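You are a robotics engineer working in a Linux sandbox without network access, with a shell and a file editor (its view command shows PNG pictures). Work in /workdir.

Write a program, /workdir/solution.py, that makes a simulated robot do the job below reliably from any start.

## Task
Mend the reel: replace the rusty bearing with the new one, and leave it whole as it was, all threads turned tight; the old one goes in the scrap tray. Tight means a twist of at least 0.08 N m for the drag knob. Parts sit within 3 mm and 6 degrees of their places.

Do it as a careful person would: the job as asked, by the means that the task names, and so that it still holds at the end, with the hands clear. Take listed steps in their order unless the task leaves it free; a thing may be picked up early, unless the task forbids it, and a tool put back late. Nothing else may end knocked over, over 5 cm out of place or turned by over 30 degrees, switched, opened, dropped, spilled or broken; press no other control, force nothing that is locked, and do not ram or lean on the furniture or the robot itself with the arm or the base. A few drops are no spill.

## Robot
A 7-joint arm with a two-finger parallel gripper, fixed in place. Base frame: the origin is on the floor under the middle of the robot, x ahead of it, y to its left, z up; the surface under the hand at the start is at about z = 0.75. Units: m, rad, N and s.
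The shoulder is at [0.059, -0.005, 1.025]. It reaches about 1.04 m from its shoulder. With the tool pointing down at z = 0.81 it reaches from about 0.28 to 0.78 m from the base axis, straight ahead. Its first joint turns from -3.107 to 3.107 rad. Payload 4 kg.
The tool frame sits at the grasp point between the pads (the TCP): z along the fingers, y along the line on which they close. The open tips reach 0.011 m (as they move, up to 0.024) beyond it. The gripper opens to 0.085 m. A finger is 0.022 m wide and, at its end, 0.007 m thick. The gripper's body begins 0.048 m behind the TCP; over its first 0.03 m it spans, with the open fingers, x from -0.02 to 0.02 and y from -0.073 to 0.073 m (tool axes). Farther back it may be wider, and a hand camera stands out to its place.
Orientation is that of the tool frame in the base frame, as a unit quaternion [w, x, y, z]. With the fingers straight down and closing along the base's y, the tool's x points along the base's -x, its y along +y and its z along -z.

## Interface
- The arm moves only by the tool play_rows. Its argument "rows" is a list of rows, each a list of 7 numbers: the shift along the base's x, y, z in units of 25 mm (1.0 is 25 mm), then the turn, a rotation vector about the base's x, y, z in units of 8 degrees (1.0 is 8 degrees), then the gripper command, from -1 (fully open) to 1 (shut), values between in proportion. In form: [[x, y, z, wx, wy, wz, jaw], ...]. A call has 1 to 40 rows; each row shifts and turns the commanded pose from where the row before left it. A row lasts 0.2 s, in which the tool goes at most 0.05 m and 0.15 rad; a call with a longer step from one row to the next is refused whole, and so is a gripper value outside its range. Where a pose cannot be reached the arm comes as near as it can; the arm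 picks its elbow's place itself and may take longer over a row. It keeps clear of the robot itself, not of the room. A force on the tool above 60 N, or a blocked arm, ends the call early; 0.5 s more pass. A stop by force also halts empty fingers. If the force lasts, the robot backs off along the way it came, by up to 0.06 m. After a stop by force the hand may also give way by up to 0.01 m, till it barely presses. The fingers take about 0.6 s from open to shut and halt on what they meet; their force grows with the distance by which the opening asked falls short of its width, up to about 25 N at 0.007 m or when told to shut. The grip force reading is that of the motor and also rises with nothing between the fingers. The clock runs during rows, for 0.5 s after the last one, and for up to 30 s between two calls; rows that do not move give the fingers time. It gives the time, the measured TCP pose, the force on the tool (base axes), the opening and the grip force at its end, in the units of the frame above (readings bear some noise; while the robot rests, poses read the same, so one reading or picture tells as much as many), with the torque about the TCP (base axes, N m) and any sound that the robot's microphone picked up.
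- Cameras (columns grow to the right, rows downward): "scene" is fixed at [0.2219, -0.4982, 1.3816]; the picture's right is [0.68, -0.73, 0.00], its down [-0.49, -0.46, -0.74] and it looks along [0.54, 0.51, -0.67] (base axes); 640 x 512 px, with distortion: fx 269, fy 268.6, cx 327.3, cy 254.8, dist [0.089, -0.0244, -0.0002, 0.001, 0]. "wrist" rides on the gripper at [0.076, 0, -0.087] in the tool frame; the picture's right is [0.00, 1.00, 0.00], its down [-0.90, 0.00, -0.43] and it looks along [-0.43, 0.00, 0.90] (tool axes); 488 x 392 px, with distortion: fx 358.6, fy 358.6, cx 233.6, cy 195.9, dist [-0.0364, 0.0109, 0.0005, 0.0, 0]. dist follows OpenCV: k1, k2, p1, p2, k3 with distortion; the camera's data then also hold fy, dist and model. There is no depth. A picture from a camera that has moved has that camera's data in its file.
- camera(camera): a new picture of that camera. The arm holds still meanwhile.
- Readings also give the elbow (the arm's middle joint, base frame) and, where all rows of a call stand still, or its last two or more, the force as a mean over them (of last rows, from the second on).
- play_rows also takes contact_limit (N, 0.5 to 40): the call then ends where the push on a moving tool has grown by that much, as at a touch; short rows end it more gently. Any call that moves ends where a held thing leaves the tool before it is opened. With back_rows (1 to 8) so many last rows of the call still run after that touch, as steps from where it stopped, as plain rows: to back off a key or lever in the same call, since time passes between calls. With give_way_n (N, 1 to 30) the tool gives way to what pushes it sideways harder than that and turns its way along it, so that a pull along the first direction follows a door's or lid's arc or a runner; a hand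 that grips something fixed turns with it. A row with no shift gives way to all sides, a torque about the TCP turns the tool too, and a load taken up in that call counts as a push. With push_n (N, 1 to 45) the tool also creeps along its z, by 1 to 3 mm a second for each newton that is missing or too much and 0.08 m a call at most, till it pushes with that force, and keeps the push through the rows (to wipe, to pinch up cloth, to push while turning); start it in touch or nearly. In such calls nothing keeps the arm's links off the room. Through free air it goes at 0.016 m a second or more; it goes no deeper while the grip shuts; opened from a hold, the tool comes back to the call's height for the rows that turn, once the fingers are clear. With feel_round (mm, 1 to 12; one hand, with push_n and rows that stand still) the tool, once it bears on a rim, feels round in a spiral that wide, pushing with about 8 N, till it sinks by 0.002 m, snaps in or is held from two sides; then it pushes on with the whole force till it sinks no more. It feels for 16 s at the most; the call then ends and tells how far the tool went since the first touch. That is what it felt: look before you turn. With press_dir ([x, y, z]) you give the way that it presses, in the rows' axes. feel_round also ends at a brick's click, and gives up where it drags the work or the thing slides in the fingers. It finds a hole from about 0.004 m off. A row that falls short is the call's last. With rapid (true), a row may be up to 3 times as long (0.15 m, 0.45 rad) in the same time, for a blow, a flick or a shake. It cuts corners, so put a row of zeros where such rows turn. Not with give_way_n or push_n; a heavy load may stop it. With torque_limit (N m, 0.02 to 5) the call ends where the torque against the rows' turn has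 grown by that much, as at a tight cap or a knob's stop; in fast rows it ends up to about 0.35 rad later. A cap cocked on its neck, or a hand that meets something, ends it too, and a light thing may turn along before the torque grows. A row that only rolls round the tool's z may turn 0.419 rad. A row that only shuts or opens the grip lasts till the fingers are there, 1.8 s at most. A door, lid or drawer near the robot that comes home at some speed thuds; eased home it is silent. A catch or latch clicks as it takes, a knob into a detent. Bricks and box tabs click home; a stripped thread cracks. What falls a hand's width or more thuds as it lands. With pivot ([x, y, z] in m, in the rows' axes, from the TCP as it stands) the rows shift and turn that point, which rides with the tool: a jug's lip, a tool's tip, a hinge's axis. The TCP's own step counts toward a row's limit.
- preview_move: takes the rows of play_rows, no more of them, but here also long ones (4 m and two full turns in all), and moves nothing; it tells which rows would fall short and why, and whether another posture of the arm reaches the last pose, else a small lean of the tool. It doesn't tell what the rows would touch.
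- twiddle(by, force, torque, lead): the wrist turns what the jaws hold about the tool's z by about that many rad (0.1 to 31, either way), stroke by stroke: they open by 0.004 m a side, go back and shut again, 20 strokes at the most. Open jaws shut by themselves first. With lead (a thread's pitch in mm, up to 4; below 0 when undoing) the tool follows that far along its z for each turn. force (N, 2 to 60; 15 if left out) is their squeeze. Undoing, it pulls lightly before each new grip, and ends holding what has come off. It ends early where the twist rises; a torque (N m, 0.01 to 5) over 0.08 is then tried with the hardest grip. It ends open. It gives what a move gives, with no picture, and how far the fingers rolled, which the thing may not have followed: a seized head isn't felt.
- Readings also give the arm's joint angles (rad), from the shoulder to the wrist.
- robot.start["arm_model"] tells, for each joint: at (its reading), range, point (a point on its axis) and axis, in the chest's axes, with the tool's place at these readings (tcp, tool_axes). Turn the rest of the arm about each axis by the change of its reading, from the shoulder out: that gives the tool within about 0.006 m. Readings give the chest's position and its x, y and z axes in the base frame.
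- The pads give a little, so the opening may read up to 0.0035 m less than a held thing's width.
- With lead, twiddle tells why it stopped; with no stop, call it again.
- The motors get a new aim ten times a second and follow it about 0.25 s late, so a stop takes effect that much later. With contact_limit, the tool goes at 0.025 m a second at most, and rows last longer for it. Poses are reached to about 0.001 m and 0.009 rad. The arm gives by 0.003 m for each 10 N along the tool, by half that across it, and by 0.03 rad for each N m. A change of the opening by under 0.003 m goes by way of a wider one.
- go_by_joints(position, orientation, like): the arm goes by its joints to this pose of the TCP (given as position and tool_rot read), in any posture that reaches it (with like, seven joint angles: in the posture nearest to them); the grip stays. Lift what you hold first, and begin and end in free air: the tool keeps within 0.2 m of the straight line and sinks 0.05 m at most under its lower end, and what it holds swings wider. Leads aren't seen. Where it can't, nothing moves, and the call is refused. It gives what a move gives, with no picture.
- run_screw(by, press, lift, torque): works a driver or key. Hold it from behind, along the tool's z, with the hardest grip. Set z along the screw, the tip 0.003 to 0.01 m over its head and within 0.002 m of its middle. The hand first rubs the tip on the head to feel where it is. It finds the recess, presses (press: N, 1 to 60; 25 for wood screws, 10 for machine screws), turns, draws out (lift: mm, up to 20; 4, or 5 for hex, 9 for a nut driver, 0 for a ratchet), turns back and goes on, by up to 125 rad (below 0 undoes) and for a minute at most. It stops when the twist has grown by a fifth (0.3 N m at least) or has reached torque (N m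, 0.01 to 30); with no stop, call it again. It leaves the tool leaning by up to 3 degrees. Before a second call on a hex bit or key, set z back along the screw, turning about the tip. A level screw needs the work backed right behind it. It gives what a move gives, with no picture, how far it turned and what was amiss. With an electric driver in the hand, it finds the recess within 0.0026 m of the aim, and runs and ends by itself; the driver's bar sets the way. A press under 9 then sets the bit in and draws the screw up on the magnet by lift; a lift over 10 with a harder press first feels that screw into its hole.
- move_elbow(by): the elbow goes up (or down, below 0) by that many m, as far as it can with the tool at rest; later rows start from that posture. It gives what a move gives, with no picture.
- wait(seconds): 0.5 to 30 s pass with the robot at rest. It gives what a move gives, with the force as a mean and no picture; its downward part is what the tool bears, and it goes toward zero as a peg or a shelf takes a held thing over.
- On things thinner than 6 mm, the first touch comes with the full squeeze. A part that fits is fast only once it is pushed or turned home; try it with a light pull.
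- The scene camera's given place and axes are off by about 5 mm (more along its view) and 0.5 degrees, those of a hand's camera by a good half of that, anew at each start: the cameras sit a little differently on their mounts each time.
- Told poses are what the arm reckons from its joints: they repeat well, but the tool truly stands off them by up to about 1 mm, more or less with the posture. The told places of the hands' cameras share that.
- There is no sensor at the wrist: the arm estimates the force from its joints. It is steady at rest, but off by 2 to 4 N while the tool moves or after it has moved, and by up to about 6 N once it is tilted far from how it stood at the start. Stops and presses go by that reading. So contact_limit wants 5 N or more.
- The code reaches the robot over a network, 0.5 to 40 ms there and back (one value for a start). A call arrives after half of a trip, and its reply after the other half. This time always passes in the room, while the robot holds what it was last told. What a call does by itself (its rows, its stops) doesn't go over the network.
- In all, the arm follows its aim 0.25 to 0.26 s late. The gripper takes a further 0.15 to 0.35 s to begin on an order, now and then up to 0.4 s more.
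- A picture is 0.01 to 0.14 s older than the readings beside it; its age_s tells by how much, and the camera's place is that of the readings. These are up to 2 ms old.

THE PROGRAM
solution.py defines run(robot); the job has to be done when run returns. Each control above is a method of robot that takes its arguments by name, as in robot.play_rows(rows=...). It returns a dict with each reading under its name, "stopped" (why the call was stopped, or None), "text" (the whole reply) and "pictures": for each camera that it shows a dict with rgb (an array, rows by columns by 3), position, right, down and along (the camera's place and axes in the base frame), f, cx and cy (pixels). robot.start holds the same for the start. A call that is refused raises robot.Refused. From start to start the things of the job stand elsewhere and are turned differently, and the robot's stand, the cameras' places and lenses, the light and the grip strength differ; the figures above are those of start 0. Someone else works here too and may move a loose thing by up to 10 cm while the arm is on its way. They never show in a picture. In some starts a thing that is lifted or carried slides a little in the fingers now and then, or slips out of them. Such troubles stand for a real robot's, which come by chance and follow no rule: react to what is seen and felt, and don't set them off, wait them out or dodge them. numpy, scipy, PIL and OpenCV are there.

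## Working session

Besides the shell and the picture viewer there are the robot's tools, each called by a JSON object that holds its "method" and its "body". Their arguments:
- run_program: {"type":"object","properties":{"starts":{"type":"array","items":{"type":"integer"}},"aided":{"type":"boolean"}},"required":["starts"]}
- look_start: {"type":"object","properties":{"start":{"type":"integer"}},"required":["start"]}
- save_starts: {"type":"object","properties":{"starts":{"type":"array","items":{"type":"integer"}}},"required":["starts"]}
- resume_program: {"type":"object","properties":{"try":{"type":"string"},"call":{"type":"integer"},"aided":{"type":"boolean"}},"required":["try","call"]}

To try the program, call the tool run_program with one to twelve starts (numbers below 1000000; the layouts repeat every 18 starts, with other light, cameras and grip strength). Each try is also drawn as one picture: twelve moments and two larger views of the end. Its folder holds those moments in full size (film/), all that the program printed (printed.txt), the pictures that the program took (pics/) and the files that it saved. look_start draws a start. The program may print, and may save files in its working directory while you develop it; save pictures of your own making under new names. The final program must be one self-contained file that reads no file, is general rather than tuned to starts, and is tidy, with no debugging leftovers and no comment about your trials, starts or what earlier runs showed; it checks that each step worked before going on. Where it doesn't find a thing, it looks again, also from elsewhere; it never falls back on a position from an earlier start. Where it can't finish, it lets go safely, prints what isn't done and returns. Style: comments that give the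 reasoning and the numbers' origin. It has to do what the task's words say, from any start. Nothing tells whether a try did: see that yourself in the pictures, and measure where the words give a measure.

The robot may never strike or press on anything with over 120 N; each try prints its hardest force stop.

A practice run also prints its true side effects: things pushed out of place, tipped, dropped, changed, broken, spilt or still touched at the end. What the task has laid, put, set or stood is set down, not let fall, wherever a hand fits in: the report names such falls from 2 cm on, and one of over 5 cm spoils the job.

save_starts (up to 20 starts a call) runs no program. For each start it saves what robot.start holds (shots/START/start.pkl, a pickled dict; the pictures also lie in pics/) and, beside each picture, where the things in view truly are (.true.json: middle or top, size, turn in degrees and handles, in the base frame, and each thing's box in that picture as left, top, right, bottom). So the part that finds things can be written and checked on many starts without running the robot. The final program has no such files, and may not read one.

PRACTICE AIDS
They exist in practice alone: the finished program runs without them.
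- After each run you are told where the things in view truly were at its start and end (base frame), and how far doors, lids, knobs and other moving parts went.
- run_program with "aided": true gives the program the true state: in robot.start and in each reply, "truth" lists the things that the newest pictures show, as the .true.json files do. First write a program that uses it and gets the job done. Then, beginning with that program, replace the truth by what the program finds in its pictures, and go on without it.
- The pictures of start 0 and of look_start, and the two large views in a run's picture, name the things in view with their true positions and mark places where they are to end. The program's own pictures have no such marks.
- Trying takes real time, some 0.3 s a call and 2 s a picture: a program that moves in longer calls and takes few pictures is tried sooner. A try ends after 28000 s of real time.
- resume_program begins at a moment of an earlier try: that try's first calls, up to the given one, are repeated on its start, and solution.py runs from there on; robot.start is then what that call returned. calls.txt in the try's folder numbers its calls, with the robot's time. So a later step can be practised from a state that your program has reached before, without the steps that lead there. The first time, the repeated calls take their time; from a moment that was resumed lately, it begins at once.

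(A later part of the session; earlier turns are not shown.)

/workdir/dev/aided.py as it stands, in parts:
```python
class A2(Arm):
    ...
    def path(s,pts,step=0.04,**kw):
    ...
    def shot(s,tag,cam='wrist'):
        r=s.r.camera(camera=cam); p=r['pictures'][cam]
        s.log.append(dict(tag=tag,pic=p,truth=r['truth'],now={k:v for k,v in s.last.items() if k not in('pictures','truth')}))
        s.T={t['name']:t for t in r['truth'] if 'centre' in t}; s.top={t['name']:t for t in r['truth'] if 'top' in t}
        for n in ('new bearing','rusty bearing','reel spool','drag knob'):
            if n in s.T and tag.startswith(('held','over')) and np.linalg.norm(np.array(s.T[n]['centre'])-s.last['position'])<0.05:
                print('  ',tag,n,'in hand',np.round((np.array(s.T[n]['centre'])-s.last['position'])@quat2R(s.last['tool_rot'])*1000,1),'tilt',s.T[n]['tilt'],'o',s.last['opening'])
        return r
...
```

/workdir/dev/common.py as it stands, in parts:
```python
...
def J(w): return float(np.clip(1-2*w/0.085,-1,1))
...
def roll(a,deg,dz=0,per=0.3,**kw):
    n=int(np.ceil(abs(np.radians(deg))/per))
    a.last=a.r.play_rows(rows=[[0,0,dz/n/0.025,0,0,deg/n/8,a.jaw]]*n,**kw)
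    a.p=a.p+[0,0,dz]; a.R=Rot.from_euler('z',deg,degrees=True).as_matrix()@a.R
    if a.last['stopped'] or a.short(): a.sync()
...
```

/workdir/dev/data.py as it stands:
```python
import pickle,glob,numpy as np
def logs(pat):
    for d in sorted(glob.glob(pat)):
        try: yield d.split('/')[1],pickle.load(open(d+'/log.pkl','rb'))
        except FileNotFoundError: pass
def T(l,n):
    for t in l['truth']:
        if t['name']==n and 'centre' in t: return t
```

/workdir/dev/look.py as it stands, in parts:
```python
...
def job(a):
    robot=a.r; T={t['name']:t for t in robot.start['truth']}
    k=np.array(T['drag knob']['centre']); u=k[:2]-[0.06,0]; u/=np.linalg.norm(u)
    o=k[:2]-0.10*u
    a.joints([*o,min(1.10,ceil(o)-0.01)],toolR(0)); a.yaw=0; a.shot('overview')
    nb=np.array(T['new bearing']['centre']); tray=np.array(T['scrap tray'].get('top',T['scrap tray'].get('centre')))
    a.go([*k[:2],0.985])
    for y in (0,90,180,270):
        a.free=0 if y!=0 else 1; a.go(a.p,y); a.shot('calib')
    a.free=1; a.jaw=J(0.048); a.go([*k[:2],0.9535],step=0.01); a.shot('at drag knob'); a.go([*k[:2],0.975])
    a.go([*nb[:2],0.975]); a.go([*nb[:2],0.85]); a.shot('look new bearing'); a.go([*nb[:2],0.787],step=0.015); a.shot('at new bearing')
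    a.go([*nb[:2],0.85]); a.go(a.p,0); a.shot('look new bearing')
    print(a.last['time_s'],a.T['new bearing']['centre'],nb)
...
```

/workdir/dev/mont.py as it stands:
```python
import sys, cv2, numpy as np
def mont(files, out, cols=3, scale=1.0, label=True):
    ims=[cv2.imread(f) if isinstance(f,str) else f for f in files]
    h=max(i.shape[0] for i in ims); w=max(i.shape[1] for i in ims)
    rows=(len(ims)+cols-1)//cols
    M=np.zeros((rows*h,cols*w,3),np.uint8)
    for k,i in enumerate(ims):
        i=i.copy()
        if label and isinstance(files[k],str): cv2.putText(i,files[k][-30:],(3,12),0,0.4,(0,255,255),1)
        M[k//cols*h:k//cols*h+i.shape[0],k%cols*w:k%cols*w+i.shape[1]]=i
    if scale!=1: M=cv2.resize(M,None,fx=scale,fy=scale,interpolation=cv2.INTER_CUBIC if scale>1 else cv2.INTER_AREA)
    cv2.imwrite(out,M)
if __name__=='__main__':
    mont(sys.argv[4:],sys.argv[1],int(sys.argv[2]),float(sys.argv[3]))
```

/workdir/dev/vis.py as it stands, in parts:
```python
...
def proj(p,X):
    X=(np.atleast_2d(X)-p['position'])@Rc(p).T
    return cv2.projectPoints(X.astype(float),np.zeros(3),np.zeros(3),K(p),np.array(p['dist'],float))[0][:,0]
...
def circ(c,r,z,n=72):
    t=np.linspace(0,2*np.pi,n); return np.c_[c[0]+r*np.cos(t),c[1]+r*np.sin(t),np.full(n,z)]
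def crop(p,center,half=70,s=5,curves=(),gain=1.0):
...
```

View /workdir/dev/m1.png

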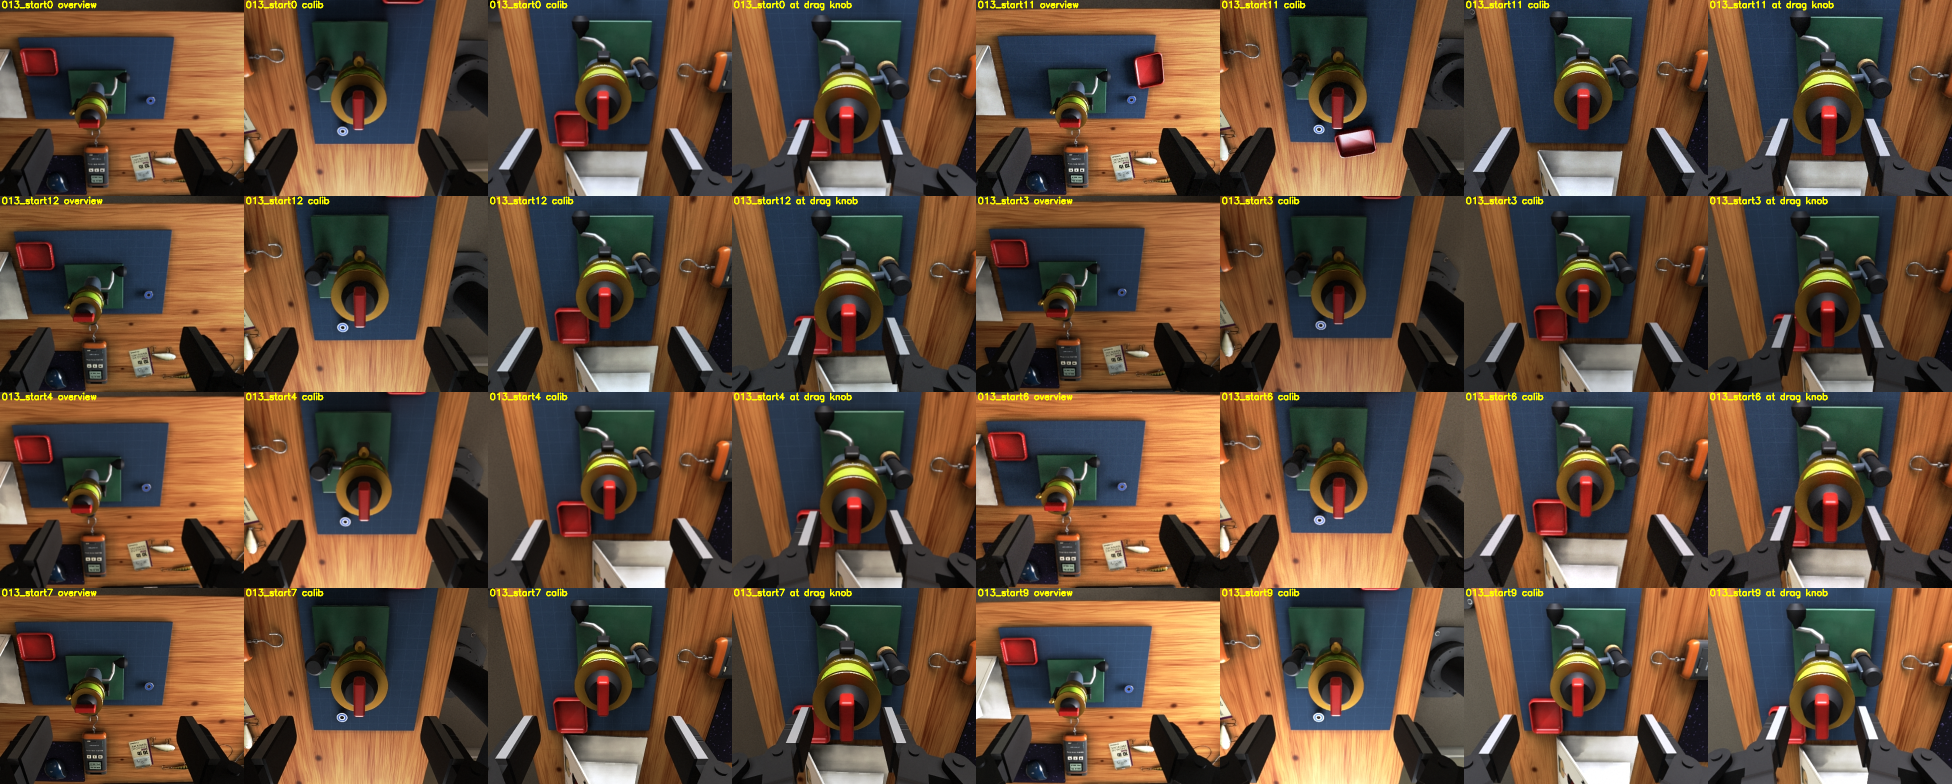

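```bash
cd /workdir; cat > dev/cols.py <<'EOF'
import sys; sys.path.insert(0,'dev')
from data import *; from vis import *
import collections
S=collections.defaultdict(list)
def samp(name,p,X):
    uv=proj(p,X); H,W=p['rgb'].shape[:2]; ok=(uv[:,0]>2)&(uv[:,0]<W-3)&(uv[:,1]>2)&(uv[:,1]<H-3)
    if ok.sum()<3: return
    uv=np.round(uv[ok]).astype(int); c=np.median(cv2.GaussianBlur(p['rgb'],(0,0),0.7)[uv[:,1],uv[:,0]],0)
    S[name].append(cv2.cvtColor((c/255).astype(np.float32)[None,None],cv2.COLOR_RGB2HSV)[0,0])
for n,L in logs('runs/01[23]*'):
    k=np.array(T(L[0],'drag knob')['centre']); nb=np.array(T(L[0],'new bearing')['centre'])
    for l in L:
        p=l['pic']; p['dist']=np.array(p['dist']); tag=l['tag']
        d=p['position'][:2]-k[:2]; d=d/np.linalg.norm(d); a0=np.arctan2(d[1],d[0])
        yaw=int(round(np.degrees(np.arctan2(-p['right'][0],p['right'][1]))%360/90)*90)%360
        if tag in('calib','overview'):
            s=f' {tag[0]}{yaw}'
            samp('wing'+s,p,np.c_[np.full(9,k[0]),k[1]+np.linspace(-.01,.01,9),np.full(9,.94)])
            t=a0+np.r_[np.linspace(.5,1.5,8),-np.linspace(.5,1.5,8)]
            samp('flange'+s,p,np.c_[k[0]+.023*np.cos(t),k[1]+.023*np.sin(t),np.full(16,.914)])
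            t=a0+np.linspace(-.6,.6,9)
            samp('line'+s,p,np.c_[k[0]+.025*np.cos(t),k[1]+.025*np.sin(t),np.full(9,.899)])
            samp('base'+s,p,np.array([[k[0]+x,k[1]+y,.772] for x in(-.035,-.02,.03,.06) for y in(-.055,.055)]))
            samp('mat'+s,p,np.array([[k[0]+x,k[1]+y,.76] for x in(-.1,-.07,.09) for y in(-.08,-.04,0,.04,.1)]))
            if tag=='overview': samp('wood'+s,p,np.array([[k[0]+x,k[1]+y,.75] for x in(-.14,-.13,.12) for y in(-.08,0,.04,.1,.2)]))
            tr=T(l,'scrap tray')
            if tr: samp('tray'+s,p,circ(tr['centre'],.018,.764,12))
        if tag.endswith('new bearing') or tag=='overview':
            b=T(l,'new bearing')
            if b and 'seat' not in tag: samp(f'seal {tag[:4]}{yaw}',p,circ(b['centre'],.0075,b['centre'][2]+.0035,16))
        if 'rusty' in tag:
            b=T(l,'rusty bearing')
            if b: samp(f'rust {tag[:4]}{yaw}',p,circ(b['centre'],.008,b['centre'][2]+.0035,16))
for k in sorted(S):
    v=np.array(S[k]); v[:,0]=(v[:,0]+30)%360-30
    print(f'{k:14s} n={len(v):2d} H {v[:,0].min():4.0f}..{v[:,0].max():4.0f} S {v[:,1].min():.2f}..{v[:,1].max():.2f} V {v[:,2].min():.2f}..{v[:,2].max():.2f}')
EOF
python3 dev/cols.py
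```

```text
base c0        n=11 H   60.. 154 S 0.33..0.46 V 0.17..0.31
base c180      n=11 H  137.. 154 S 0.35..0.47 V 0.17..0.29
base c270      n=11 H   99.. 147 S 0.22..0.41 V 0.15..0.28
base c90       n=11 H  125.. 145 S 0.37..0.49 V 0.15..0.30
base o0        n=11 H  111.. 158 S 0.29..0.51 V 0.17..0.30
flange c0      n=11 H   34..  38 S 0.74..0.81 V 0.26..0.41
flange c180    n=11 H   33..  36 S 0.73..0.80 V 0.39..0.61
flange c270    n=11 H   33..  37 S 0.74..0.81 V 0.28..0.48
flange c90     n=11 H   35..  40 S 0.70..0.76 V 0.32..0.58
flange o0      n=11 H   31..  37 S 0.75..0.80 V 0.27..0.49
line c0        n=11 H   34..  76 S 0.73..0.80 V 0.22..0.50
line c180      n=11 H   35..  78 S 0.71..0.84 V 0.20..0.48
line c270      n=11 H   26..  74 S 0.34..0.83 V 0.37..1.00
line c90       n=11 H   32..  75 S 0.71..0.90 V 0.16..0.31
line o0        n=11 H   35..  80 S 0.74..0.80 V 0.32..0.85
mat c0         n=11 H  213.. 221 S 0.31..0.53 V 0.20..0.35
mat c180       n=11 H  206.. 226 S 0.26..0.45 V 0.20..0.35
mat c270       n=11 H  211.. 219 S 0.44..0.55 V 0.21..0.36
mat c90        n=11 H  213.. 221 S 0.40..0.54 V 0.21..0.40
mat o0         n=11 H  210.. 216 S 0.39..0.54 V 0.23..0.40
rust held270   n= 3 H  -13..  12 S 0.39..0.47 V 0.09..0.14
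rust look270   n= 3 H   11..  18 S 0.59..0.66 V 0.21..0.26
rust over180   n= 5 H    4..  35 S 0.52..0.88 V 0.05..0.25
rust over270   n= 1 H   15..  15 S 0.71..0.71 V 0.30..0.30
rust park180   n= 3 H    6..  12 S 0.65..0.75 V 0.21..0.30
seal at n270   n=10 H  195.. 245 S 0.23..0.87 V 0.20..0.56
seal held270   n= 2 H  212.. 222 S 0.44..0.87 V 0.13..0.41
seal look0     n= 8 H  212.. 230 S 0.36..0.85 V 0.49..0.83
seal look270   n=10 H  201.. 227 S 0.34..0.81 V 0.30..0.85
seal over0     n=11 H  217.. 227 S 0.39..0.57 V 0.31..0.67
seal over270   n= 2 H  223.. 246 S 0.35..0.76 V 0.16..0.23
tray c0        n=11 H   -4..   2 S 0.50..0.82 V 0.39..0.83
tray c180      n=11 H   -2..   5 S 0.59..0.72 V 0.43..0.73
tray c270      n=10 H    1..   3 S 0.75..0.83 V 0.39..0.59
tray c90       n= 1 H  328.. 328 S 0.14..0.14 V 0.91..0.91
tray o0        n=11 H   -0..   3 S 0.75..0.84 V 0.38..0.80
wing c0        n=11 H    1..  37 S 0.76..0.86 V 0.29..0.78
wing c180      n=11 H    1..  36 S 0.70..0.81 V 0.42..0.78
wing c270      n=11 H    1..   2 S 0.81..0.86 V 0.45..0.73
wing c90       n=11 H   -1..   2 S 0.67..0.77 V 0.45..0.84
wing o0        n=11 H    1..  30 S 0.74..0.85 V 0.34..0.80
wood o0        n=11 H   24..  27 S 0.63..0.72 V 0.51..0.87
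```

```bash
cd /workdir; python3 -c "
import pickle,numpy as np,cv2,sys
sys.path.insert(0,'dev')
from mont import mont
from data import *; from vis import *
ims=[]
for n,L in list(logs('runs/013*'))[:1]+list(logs('runs/013_start9')):
    k=np.array(T(L[0],'drag knob')['centre'])
    for i in (1,2,3,4):
        p=L[i]['pic']
        ims.append(crop(p,[k[0],k[1],.918],80,3,gain=1.3))
mont(ims,'dev/m1.png',4,1)
ims=[]
for n,L in list(logs('runs/013*'))[:8]:
    b=np.array(T(L[0],'new bearing')['centre'])
    for i in (0,6,7,8): ims.append(crop(L[i]['pic'],b+[0,0,.0035],40,3))
mont(ims,'dev/m2.png',8,1)
"
```

```text
(no output)
```

View /workdir/dev/m1.png

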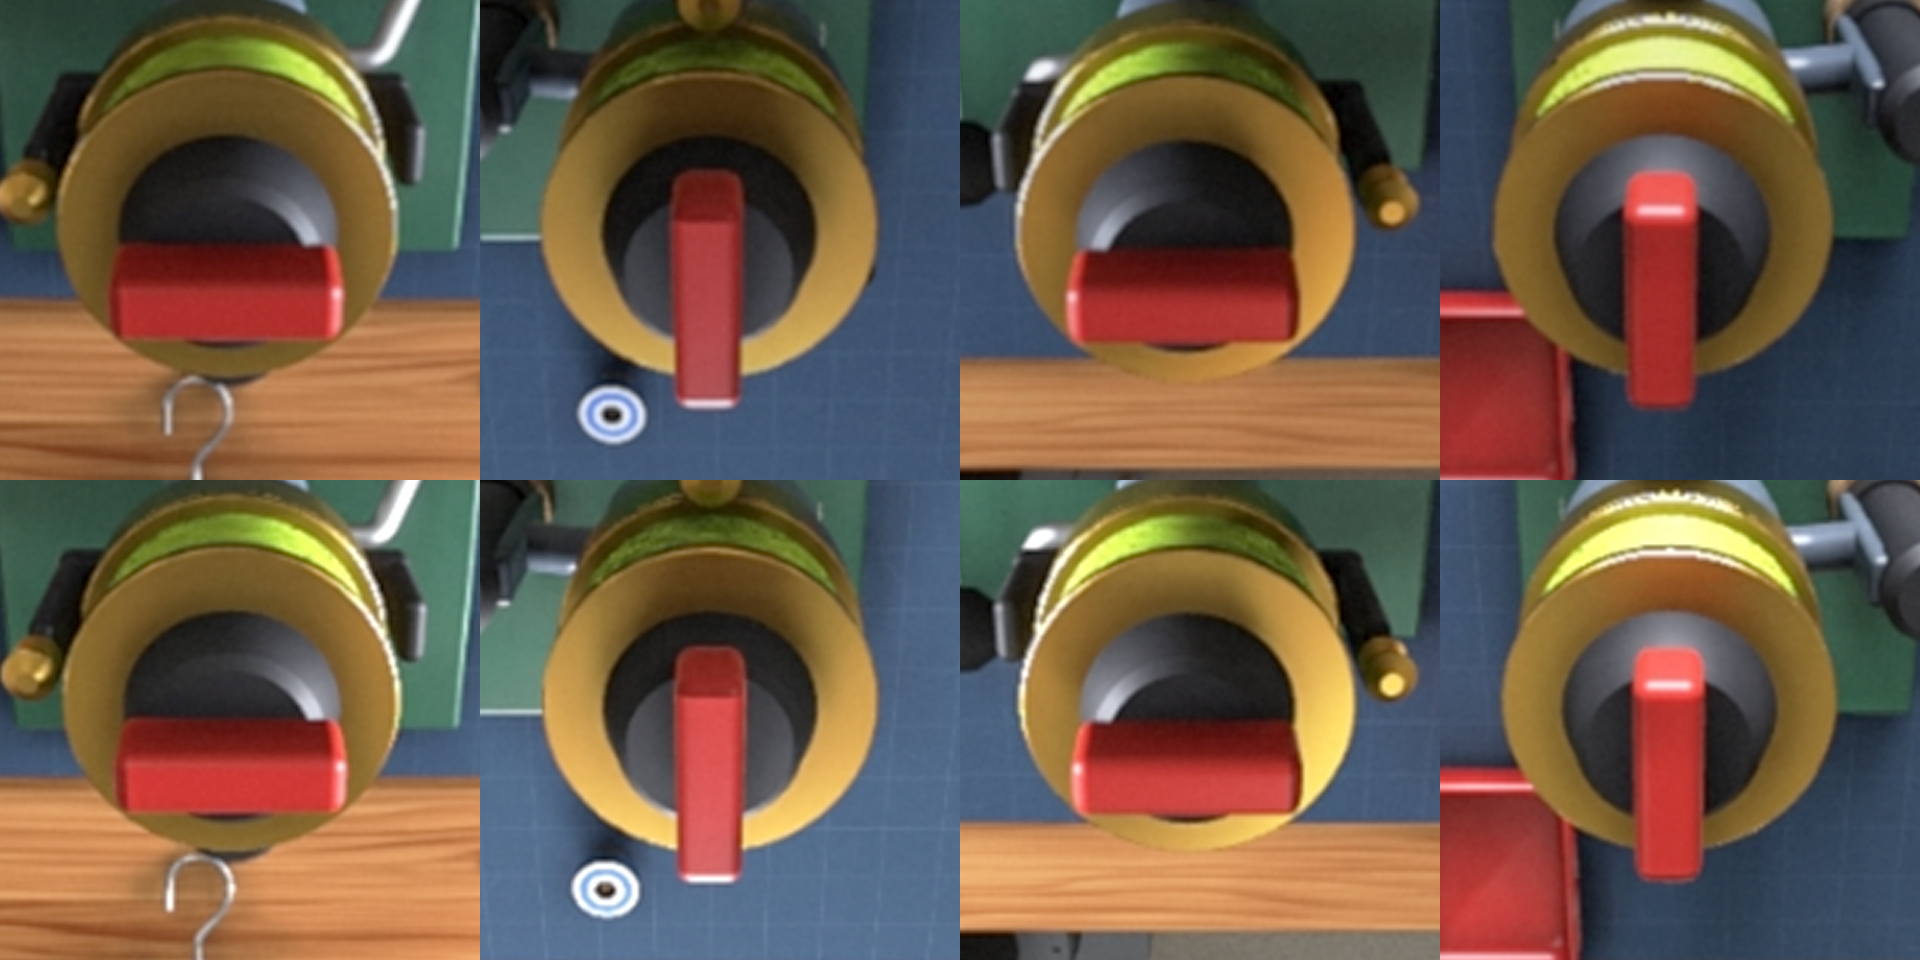

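View /workdir/dev/m2.png

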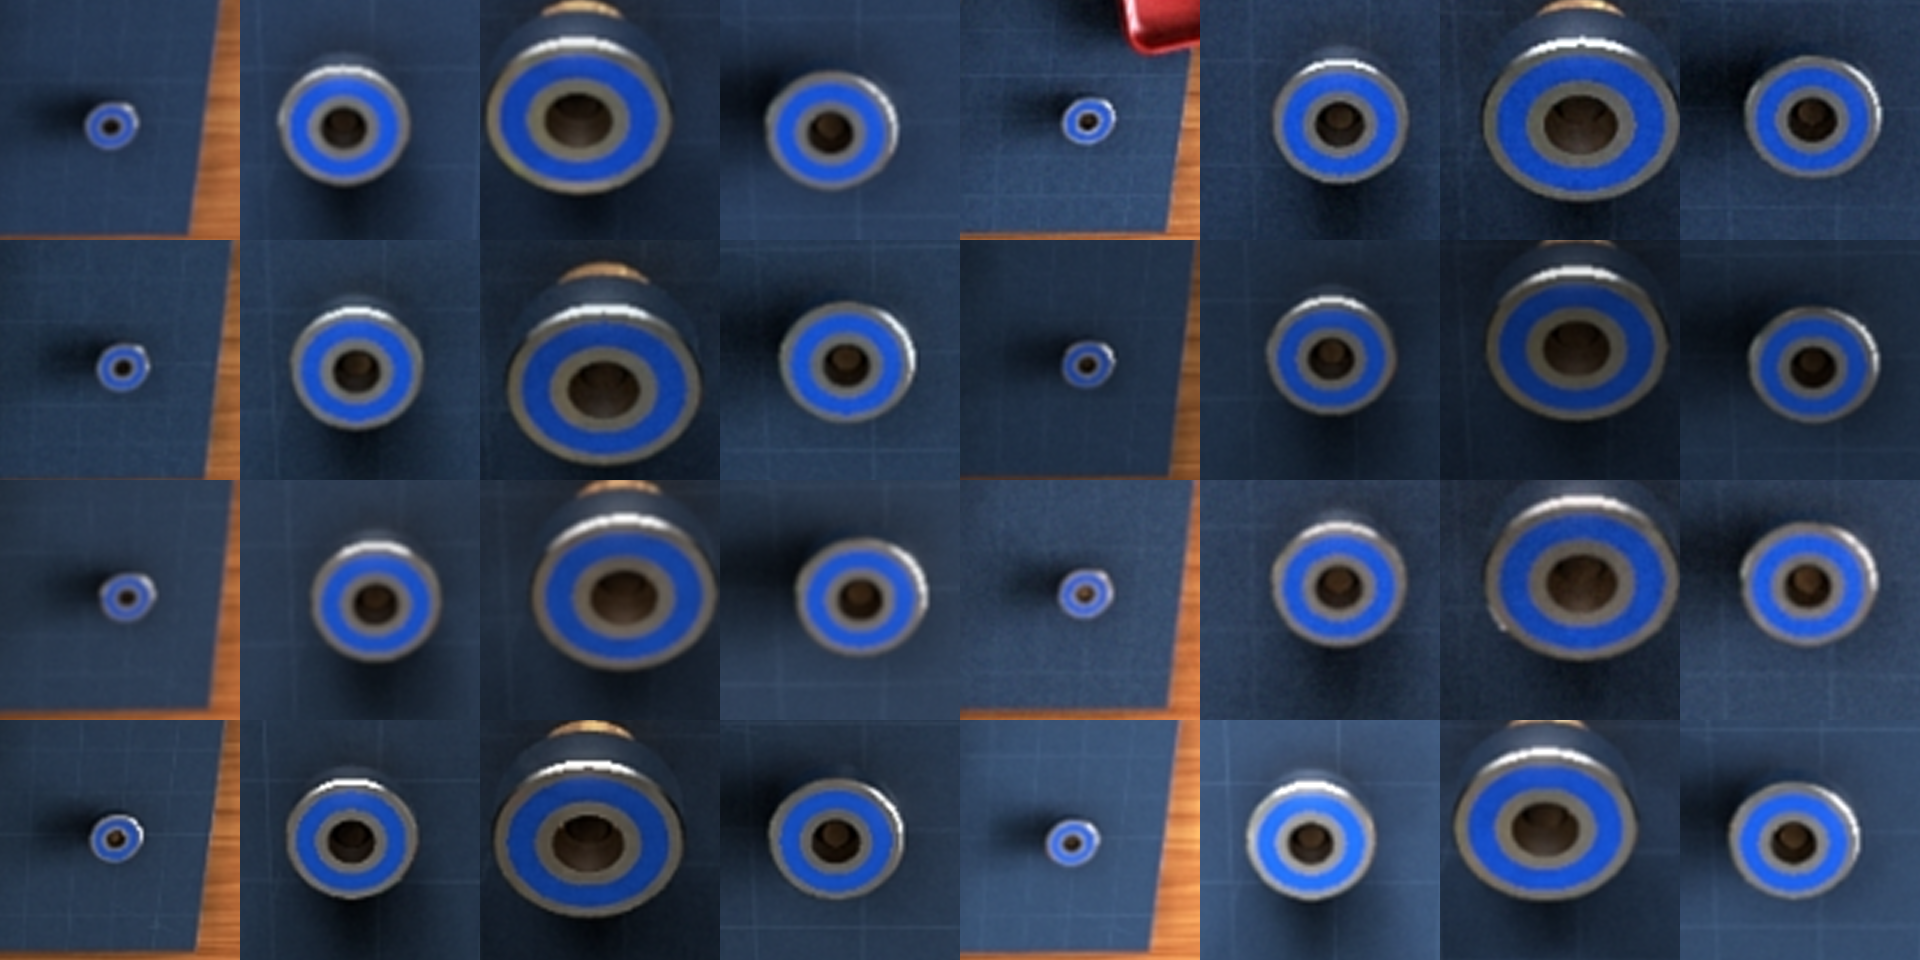

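```bash
cd /workdir; mkdir -p src
cat > dev/core.py <<'EOF'
from collections import namedtuple
import cv2
import numpy as np
from scipy.optimize import least_squares
from scipy.spatial.transform import Rotation

def spin(deg): return Rotation.from_euler('z',deg,degrees=True).as_matrix()
class Pose:
    def __init__(self,p,R=np.eye(3)): self.p=np.array(p,float); self.R=R
    def __call__(self,pts): return pts@self.R.T+self.p
    def local(self,pts): return (pts-self.p)@self.R
    def nudged(self,d): return Pose(self.p+self.R@d[:3],self.R@Rotation.from_rotvec(d[3:]).as_matrix())
    @property
    def yaw(self): return np.degrees(np.arctan2(self.R[1,0],self.R[0,0]))
def ring(r,z,n=60):
    t=np.arange(n)*2*np.pi/n; return np.c_[r*np.cos(t),r*np.sin(t),np.full(n,z)]
def lathe(*profile): return np.vstack([ring(r,z) for r,z in profile])
def block(x,y,profile):
    return np.vstack([ring(r,z,16)+[a,b,0] for r,z in profile for a in x for b in y])
Outline=namedtuple('Outline','points colour inside')
COLOURS={'red':(0,10,0.5),'rust':(14,7,0.45),'gold':(41,11,0.5),'line':(72,14,0.5),'green':(148,25,0.25),'blue':(219,18,0.25),'seal':(222,15,0.55)}
def ramp(v,lo,hi): return np.clip((v-lo)/(hi-lo),0,1)
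class View:
    def __init__(self,pic,mount=np.zeros(6),tool=None,opening=None):
        self.told=Pose(pic['position'],np.array([pic['right'],pic['down'],pic['along']]).T)
        self.camera=self.told.nudged(mount)
        self.K=np.array([[pic['f'],0,pic['cx']],[0,pic['fy'],pic['cy']],[0,0,1.]]); self.dist=np.array(pic['dist'],float)
        self.rgb=cv2.GaussianBlur(pic['rgb'].astype(np.float32)/255,(0,0),0.6)
        self.hsv=cv2.cvtColor(self.rgb,cv2.COLOR_RGB2HSV); self.maps={}; self.tool=tool; self.opening=opening
    def project(self,pts,camera=None):
        q=(camera or self.camera).local(pts); x,y=(q[:,:2]/np.maximum(q[:,2:],1e-3)).T
        k1,k2,p1,p2,k3=self.dist; r2=np.minimum(x*x+y*y,4); g=1+r2*(k1+r2*(k2+r2*k3))
        u=x*g+2*p1*x*y+p2*(r2+2*x*x); v=y*g+p1*(r2+2*y*y)+2*p2*x*y
        return np.c_[u,v]*self.K[[0,1],[0,1]]+self.K[:2,2]
    def colour(self,name):
        if name not in self.maps:
            h,s,v=cv2.split(self.hsv); hue,half,sat=COLOURS[name]
            self.maps[name]=(ramp(abs((h-hue+180)%360-180),half+2,half-2)*ramp(s,sat-.08,sat+.08)*ramp(v,.03,.07)).astype(np.float32)
        return self.maps[name]
    def hidden(self,pts):
        if self.tool is None: return np.zeros(len(pts),bool)
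        eye=self.tool.local(self.camera.p); q=self.tool.local(pts); out=np.zeros(len(pts),bool)
        for x in(0.012,0,-0.012):
            t=np.clip((eye[0]-x)/np.maximum(eye[0]-q[:,0],1e-6),0,1)[:,None]; c=eye+t*(q-eye)
            out|=(abs(c[:,0])<0.0125)&(abs(c[:,1])>self.opening/2-0.001)&(c[:,2]<0.026)
        return out
def sample(img,uv): 
    uv=uv.astype(np.float32); return cv2.remap(img,uv[...,0],uv[...,1],cv2.INTER_LINEAR,borderMode=cv2.BORDER_REPLICATE)
def silhouette(view,outline,pose,step=3):
    uv=view.project(pose(outline.points)); a=cv2.convexHull(uv.astype(np.float32),returnPoints=False)[:,0]; b=np.roll(a,-1)
    side=uv[b]-uv[a]; length=np.linalg.norm(side,axis=1)+1e-9; end=np.cumsum(length)
    n=int(np.clip(end[-1]/step,24,120)); s=(np.arange(n)+.5)*end[-1]/n; k=np.searchsorted(end,s); t=((end[k]-s)/length[k])[:,None]
    return outline.points[a[k]]*t+outline.points[b[k]]*(1-t),side[k][:,::-1]*[1,-1]/length[k][:,None],(a[k],b[k],t)
def edges(view,outline,pose,reach):
    pts,normal,ix=silhouette(view,outline,pose); uv=view.project(pose(pts))
    h,w=view.rgb.shape[:2]
    seen=(uv>2).all(1)&(uv<[w-3,h-3]).all(1)&~view.hidden(pose(pts))
    s=np.arange(-reach-3,reach+3.1,0.5); line=uv[:,None]+normal[:,None]*s[:,None]
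    rgb=sample(view.rgb,line); member=sample(view.colour(outline.colour),line)
    step=np.linalg.norm(rgb[:,5:-3]-rgb[:,3:-5],axis=2); change=(member[:,:-8]-member[:,8:])*(1 if outline.inside else -1); s=s[4:-4]
    score=step*np.clip(change,0,1); peak=np.argmax(score*np.exp(-.5*(s/reach)**2),axis=1)
    near=abs(s-s[peak][:,None])<1.1; wgt=near*step**2+1e-12; shift=(wgt*s).sum(1)/wgt.sum(1)
    found=seen&(change[np.arange(len(uv)),peak]>0.5)
    return dict(pts=pts[found],normal=normal[found],target=(uv+normal*shift[:,None])[found],shift=shift[found],n=len(uv),seen=seen.sum(),ix=[i[found] for i in ix])
EOF
cat > dev/dims.py <<'EOF'
import sys; sys.path.insert(0,'dev')
from core import *; from data import *
from mont import mont
D0=dict(bx0=-47,bx1=75,by0=-60,by1=60,bz=772,fr=27.6,fz=913.3,fb=910.5,cr=18,cz=914,cr2=14,cz2=926,wl=16,ww=5,wr=1.5,wz=940,wb=926,so=9.3,si=5.8,sz=775,hr=4.2,tl=40,tw=32,tr=8,tz=776,tb=3)
def shapes(D):
    d={k:v/1000 for k,v in D.items()}; r=d['wr']
    prof=[(r,d['wb'])]+[(r*np.cos(t),d['wz']-r+r*np.sin(t)) for t in np.radians([0,30,60,90])]
    return dict(base=Outline(block((d['bx0'],d['bx1']),(d['by0'],d['by1']),[(0,d['bz']),(0,.760)]),'green',True),
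      flange=Outline(lathe((d['fr'],d['fz']),(d['fr'],d['fb'])),'gold',True),
      cone=Outline(lathe((d['cr'],d['cz']),(d['cr2'],d['cz2'])),'gold',False),
      wing=Outline(block((-d['ww']+r,d['ww']-r),(-d['wl']+r,d['wl']-r),prof),'red',True),
      so=Outline(ring(d['so'],d['sz']),'seal',True),si=Outline(ring(d['si'],d['sz']),'seal',False),
      hole=Outline(ring(d['hr'],.914),'gold',False),
      tray=Outline(block((-d['tl']+d['tr'],d['tl']-d['tr']),(-d['tw']+d['tr'],d['tw']-d['tr']),[(d['tr'],d['tz']),(d['tr']-d['tb'],.760)]),'red',True))
obs=[];names=[]
for n,L in logs('runs/01[23]*'):
    si=len(names); names.append(n)
    k=np.array(T(L[0],'drag knob')['centre'])*[1,1,0]; nb=np.array(T(L[0],'new bearing')['centre'])*[1,1,0]; tr=T(L[0],'scrap tray')
    for l in L:
        if l['tag']=='scene': continue
        q=l['now']['tool_rot']; tool=Pose(l['now']['position'],Rotation.from_quat([*q[1:],q[0]]).as_matrix())
        v=View(l['pic'],tool=tool,opening=l['now']['opening']); v.tag=l['tag']; v.n=n
        if l['tag'] in('calib','overview','at drag knob') and l['now']['time_s']<60:
            for s in('base','flange','cone','wing'): obs.append((si,v,s,Pose(k)))
            if tr: obs.append((si,v,'tray',Pose(np.array(tr['centre'])*[1,1,0],spin(tr['yaw']))))
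        if l['tag'] in('look new bearing','at new bearing'):
            for s in('so','si'): obs.append((si,v,s,Pose(nb)))
        if l['tag'] in('parked reel spool','look reel spool','at reel spool'):
            for s in('flange','hole'): obs.append((si,v,s,Pose(np.array(T(l,'reel spool')['centre'])-[0,0,.890])))
keys=list(D0); x=np.r_[np.zeros(len(keys)),np.zeros(6*len(names))]
SM=np.array([.003]*3+[.006]*3)
def unpack(x): return {k:D0[k]+x[i] for i,k in enumerate(keys)},x[len(keys):].reshape(-1,6)*SM
for reach in(14,8,5,3,2,2):
    D,M=unpack(x); S=shapes(D); E=[]
    for si,v,s,pose in obs:
        v.camera=v.told.nudged(M[si]); E.append(edges(v,S[s],pose,reach))
    def res(x):
        D,M=unpack(x); S=shapes(D); out=[]; cams={}
        for (si,v,s,pose),e in zip(obs,E):
            if id(v) not in cams: cams[id(v)]=v.told.nudged(M[si])
            a,b,t=e['ix']; P=S[s].points; out.append(((v.project(pose(P[a]*t+P[b]*(1-t)),cams[id(v)])-e['target'])*e['normal']).sum(1))
        return np.concatenate(out)
    r=res(x); J=np.array([(res(x+np.eye(len(x))[i]*1e-2)-r)/1e-2 for i in range(len(x))]).T
    dx=np.zeros(len(x)); pr=np.r_[np.full(len(keys),1/9),np.full(6*len(names),10.)]
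    for it in range(15):
        w=1/(1+((r+J@dx)/(reach/4))**2)/(reach/4)**2; dx=-np.linalg.solve(J.T@(J*w[:,None])+np.diag(pr),J.T@(w*r)+pr*x)
    x=x+dx; print(reach,np.median(abs(r)),len(r))
D,M=unpack(x); print({k:round(float(v),2) for k,v in D.items()})
for n,m in zip(names,M): print(n,np.round(m[:3]*1000,1),np.round(np.degrees(m[3:]),2))
S=shapes(D)
for s in S:
    sh=np.concatenate([e['shift'] for o,e in zip(obs,E) if o[2]==s]); print(s,'med %.2f mad %.2f'%(np.median(sh),np.median(abs(sh))),'found',len(sh),'of',sum(e['seen'] for o,e in zip(obs,E) if o[2]==s))
pickle.dump((D,dict(zip(names,M))),open('dev/dims.pkl','wb'))
ims={}
for (si,v,s,pose),e in zip(obs,E):
    if v.n!='013_start4' or v.tag not in('calib',): continue
    if id(v) not in ims: ims[id(v)]=cv2.resize((v.rgb[:,:,::-1]**.8*255).astype(np.uint8),None,fx=2,fy=2,interpolation=cv2.INTER_CUBIC)
    im=ims[id(v)]
    for u in v.project(pose(silhouette(v,S[s],pose)[0])): cv2.circle(im,tuple(np.round(u*2+.5).astype(int)),1,(255,0,255),-1)
    for u,d in zip(e['target'],e['shift']): cv2.circle(im,tuple(np.round(u*2+.5).astype(int)),1,(255,255,0) if abs(d)<1 else (255,255,255),-1)
mont(list(ims.values()),'dev/m1.png',2,1)
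EOF
time python3 dev/dims.py
```

```text
14 3.751181299495143 25031
8 0.8659916336990052 25140
5 0.6874416499013382 25033
3 0.5982640667843694 24743
2 0.5554597725627748 24433
2 0.5423515855086793 24417
{'bx0': -43.98, 'bx1': 74.86, 'by0': -69.77, 'by1': 70.47, 'bz': 767.86, 'fr': 27.95, 'fz': 910.11, 'fb': 907.23, 'cr': 17.95, 'cz': 910.65, 'cr2': 14.99, 'cz2': 921.27, 'wl': 17.03, 'ww': 5.14, 'wr': 3.0, 'wz': 936.52, 'wb': 923.52, 'so': 9.17, 'si': 5.98, 'sz': 771.38, 'hr': 5.6, 'tl': 39.84, 'tw': 32.13, 'tr': 9.88, 'tz': 770.74, 'tb': 0.27}
012_start1 [ 2.   2.4 -0.6] [ 0.06 -0.22 -0.43]
012_start2 [-0.7  0.5  6.7] [ 0.45  0.08 -0.13]
012_start5 [-0.4  3.7  2.6] [ 0.03  0.23 -0.14]
013_start0 [ 2.3 -1.2 -0.7] [ 0.4   0.16 -0.06]
013_start11 [-2.2 -1.1  7. ] [-0.06 -0.   -0.26]
013_start12 [ 0.9 -1.3  5. ] [ 0.6  -0.22  0.19]
013_start3 [-1.7 -0.7 -4.9] [ 0.31 -0.13  0.16]
013_start4 [-2.7 -1.7 -1.4] [0.05 0.03 0.21]
013_start6 [-3.   1.3  6.4] [-0.05  0.05  0.05]
013_start7 [ 0.9 -1.4  3.1] [-0.05  0.26 -0.2 ]
013_start9 [ 1.7 -0.8 -3.6] [ 0.31  0.14 -0.01]
base med -0.03 mad 0.57 found 4989 of 7560
flange med -0.00 mad 0.68 found 6342 of 7483
cone med 0.03 mad 0.58 found 3369 of 4513
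wing med -0.02 mad 0.55 found 3910 of 3937
so med 0.02 mad 0.49 found 1142 of 1151
si med -0.00 mad 0.50 found 758 of 758
hole med 0.15 mad 1.39 found 76 of 186
tray med -0.01 mad 0.35 found 3831 of 4053
real	0m30.153s
user	0m31.516s
sys	0m1.308s
```

View /workdir/dev/m1.png

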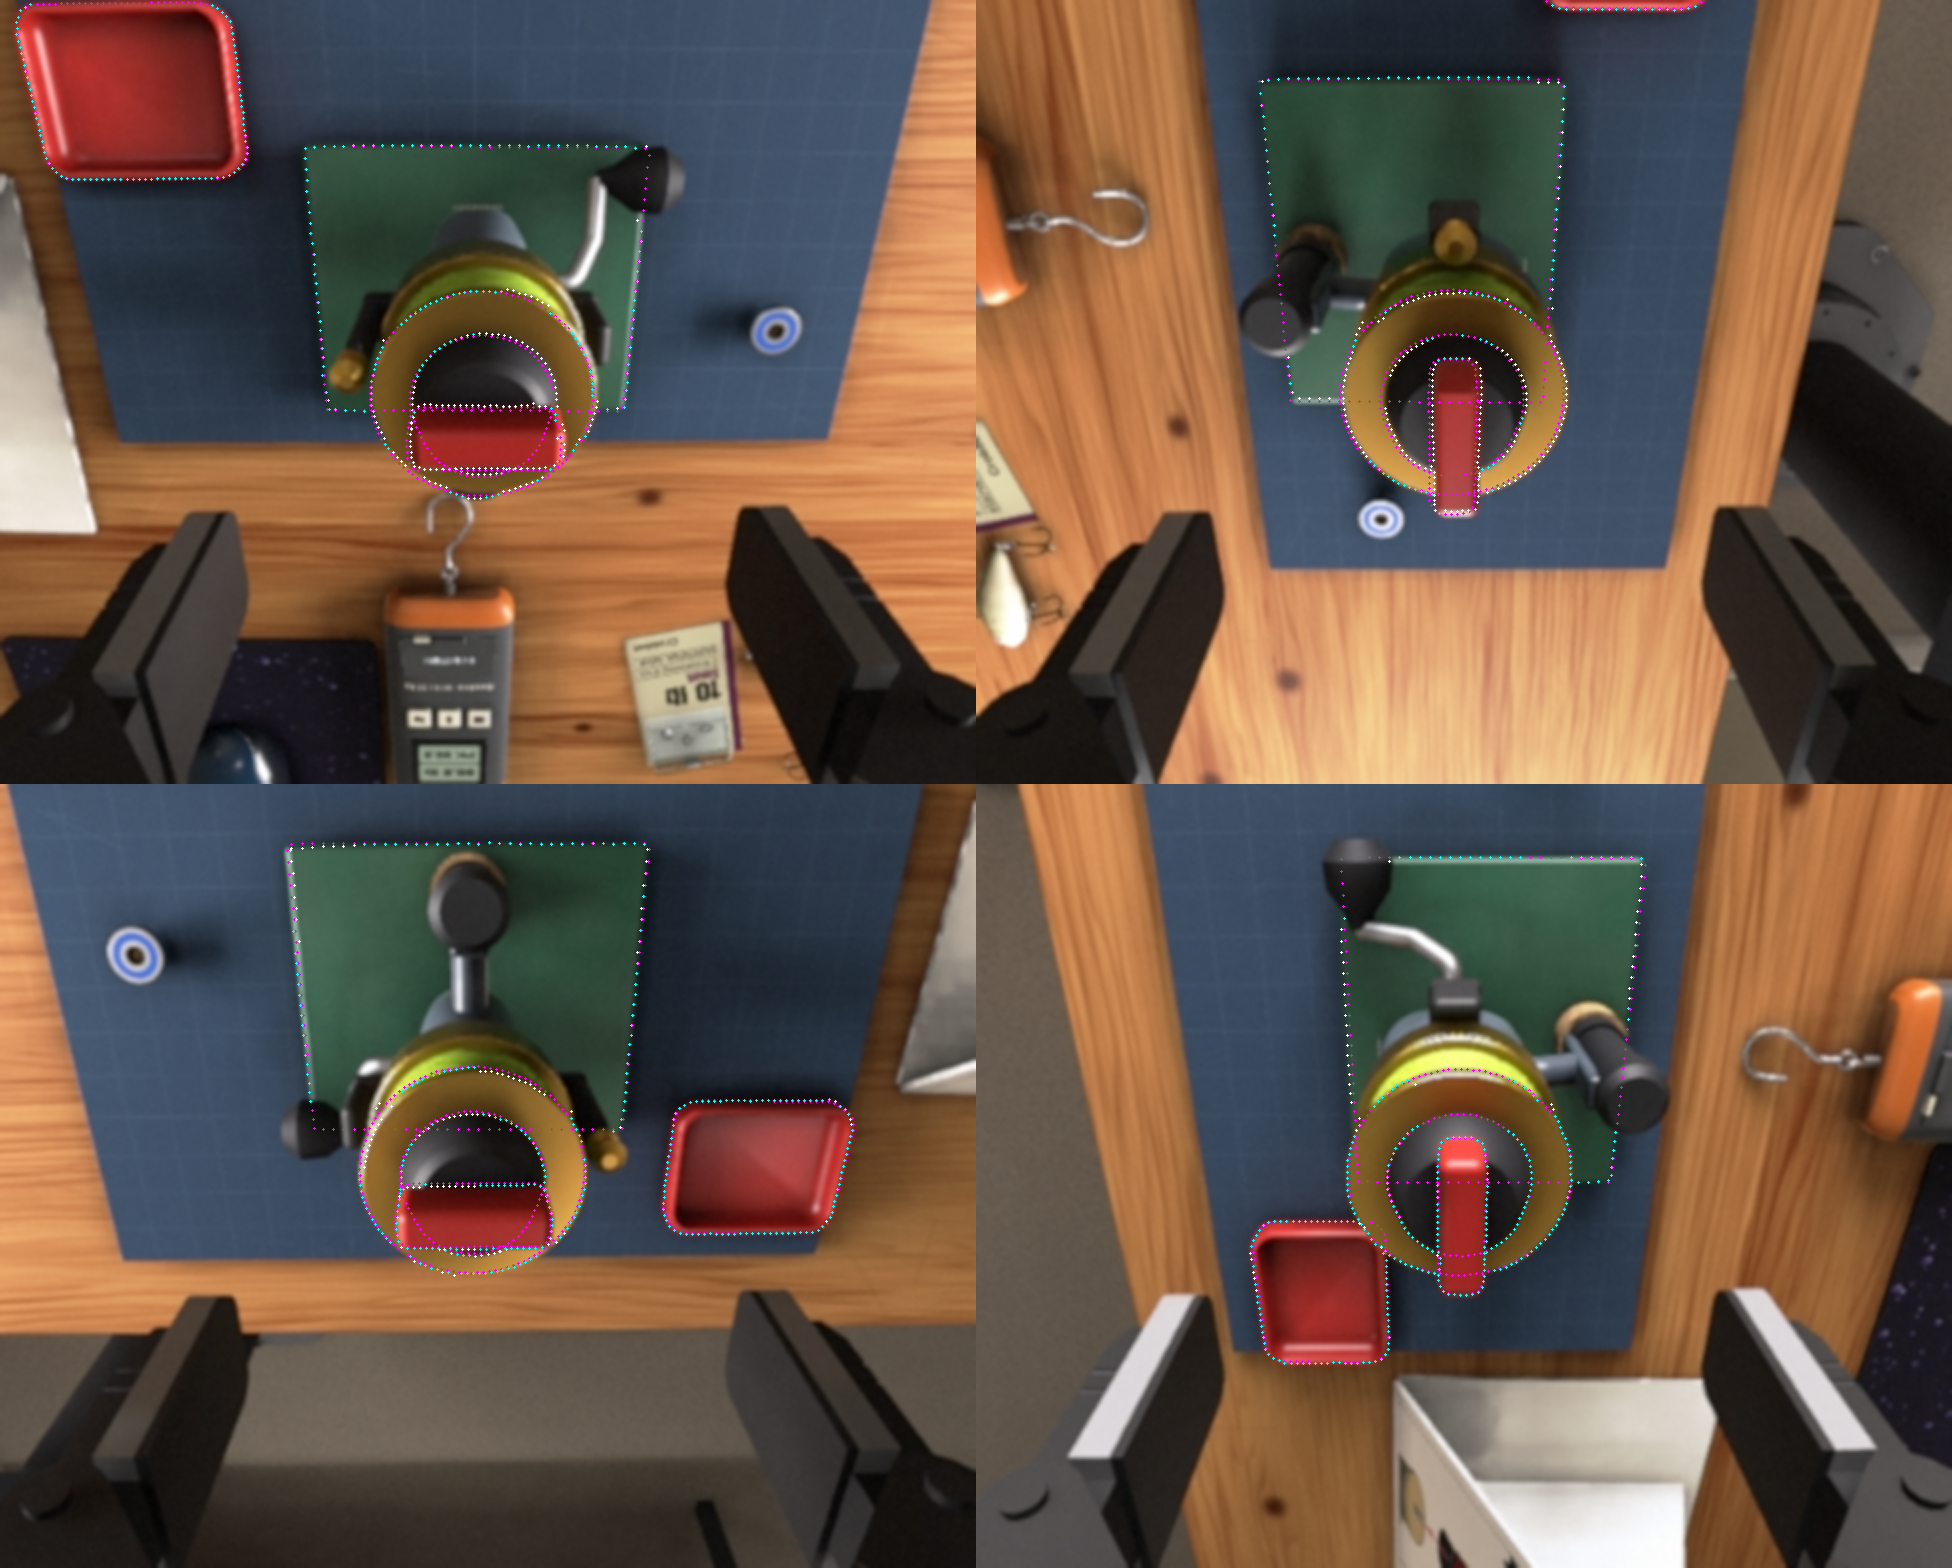

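```bash
cd /workdir; python3 - <<'EOF'
s=open('dev/dims.py').read()
s=s.replace("D0=dict(bx0=-47,bx1=75,by0=-60,by1=60,bz=772,fr=27.6","D0=dict(bx0=-44,bx1=75,by0=-70,by1=70,bz=772,fr=28").replace("wl=16,ww=5,wr=1.5","wl=17,ww=5,wr=2.5").replace("hr=4.2","hr=5").replace("cr2=14,cz2=926","cr2=15,cz2=925")
s=s.replace("np.zeros(6*len(names))]","np.zeros(12*len(names))]").replace("SM=np.array([.003]*3+[.006]*3)","SM=np.array([.003]*3+[.006]*3+[.001]*6)").replace("reshape(-1,6)","reshape(-1,12)").replace("np.full(6*len(names),10.)","np.full(12*len(names),10.)")
s=s.replace("pr=np.r_[np.full(len(keys),1/9)","pr=np.r_[[1e6 if k in('wz','cz','sz','tz') else 1/9 for k in keys]")
s=s.replace("v.told.nudged(M[si])","cam(v,M[si])").replace("def unpack","""def cam(v,m):
    c=v.told.nudged(m[:6]); return Pose(c.p+(m[6:9] if v.tag in('calib','at drag knob') else m[9:12]),c.R)
def unpack""").replace("np.round(np.degrees(m[3:]),2))","np.round(np.degrees(m[3:6]),2),np.round(m[6:]*1000,1))")
s=s.replace("('calib','overview','at drag knob') and","('calib','at drag knob') and").replace("if l['tag'] in('parked reel spool','look reel spool','at reel spool')","if 0")
s=s.replace("for s in S:\n","for s in S:\n    if s=='hole': continue\n")
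open('dev/dims.py','w').write(s)
EOF
time python3 dev/dims.py
```

```text
14 3.221289700341835 21202
8 0.5296910878605279 20956
5 0.4412666288896802 20840
3 0.405002547742593 20601
2 0.3431867022145754 20442
2 0.3345168915758338 20449
{'bx0': -44.16, 'bx1': 74.99, 'by0': -69.92, 'by1': 70.26, 'bz': 771.58, 'fr': 28.05, 'fz': 913.5, 'fb': 911.09, 'cr': 17.97, 'cz': 914.0, 'cr2': 14.93, 'cz2': 925.03, 'wl': 17.04, 'ww': 5.12, 'wr': 2.79, 'wz': 940.0, 'wb': 927.07, 'so': 9.14, 'si': 5.98, 'sz': 775.0, 'hr': 5.0, 'tl': 38.94, 'tw': 31.84, 'tr': 8.73, 'tz': 776.0, 'tb': 0.68}
012_start1 [ 0.9  3.3 -3.9] [ 0.   -0.09 -0.1 ] [ 1.  -0.4  0.4  0.9 -0.4  0.2]
012_start2 [-0.5  0.9  3.6] [ 0.1   0.04 -0.15] [-0.2 -0.7 -0.3 -0.2 -0.4  0. ]
012_start5 [-0.2  5.  -1. ] [-0.    0.13 -0.13] [0.2 0.7 0.3 0.  0.  0. ]
013_start0 [ 1.9 -0.3 -3.7] [0.32 0.22 0.02] [ 0.4 -0.3  0.4  0.4 -0.8 -0.1]
013_start11 [-1.3  0.8  3.5] [-0.03 -0.18 -0.14] [-0.6  0.1 -0.  -0.5  0.1 -0.2]
013_start12 [ 0.5 -1.1  1.2] [ 0.41 -0.19  0.3 ] [ 0.5  0.4  0.5 -0.   0.4 -0.6]
013_start3 [-1.3 -0.3 -7. ] [ 0.07 -0.08  0.08] [-0.7 -1.   0.1 -0.2 -0.7  0.6]
013_start4 [-3.6 -0.2 -4.5] [0.07 0.17 0.4 ] [ 0.6 -0.3  0.4  0.8 -0.2  0. ]
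013_start6 [-2.7  3.4  2.1] [ 0.04  0.   -0.02] [-0.2  0.7 -0.2  0.3  0.9  0.2]
013_start7 [0.7 0.  0.2] [-0.01  0.33 -0.22] [ 0.  -0.4  0.3  0.1 -0.4 -0.2]
013_start9 [ 1.7  0.3 -6.5] [0.26 0.14 0.02] [ 0.2 -0.3  0.5  0.2 -0.4  0.3]
base med -0.01 mad 0.39 found 4045 of 6240
flange med -0.00 mad 0.46 found 5030 of 5931
cone med 0.01 mad 0.22 found 3076 of 4061
wing med -0.03 mad 0.28 found 3541 of 3546
so med 0.01 mad 0.12 found 1152 of 1152
si med 0.00 mad 0.11 found 758 of 758
tray med -0.02 mad 0.33 found 2847 of 3073
real	0m33.785s
user	0m37.254s
sys	0m0.913s
```

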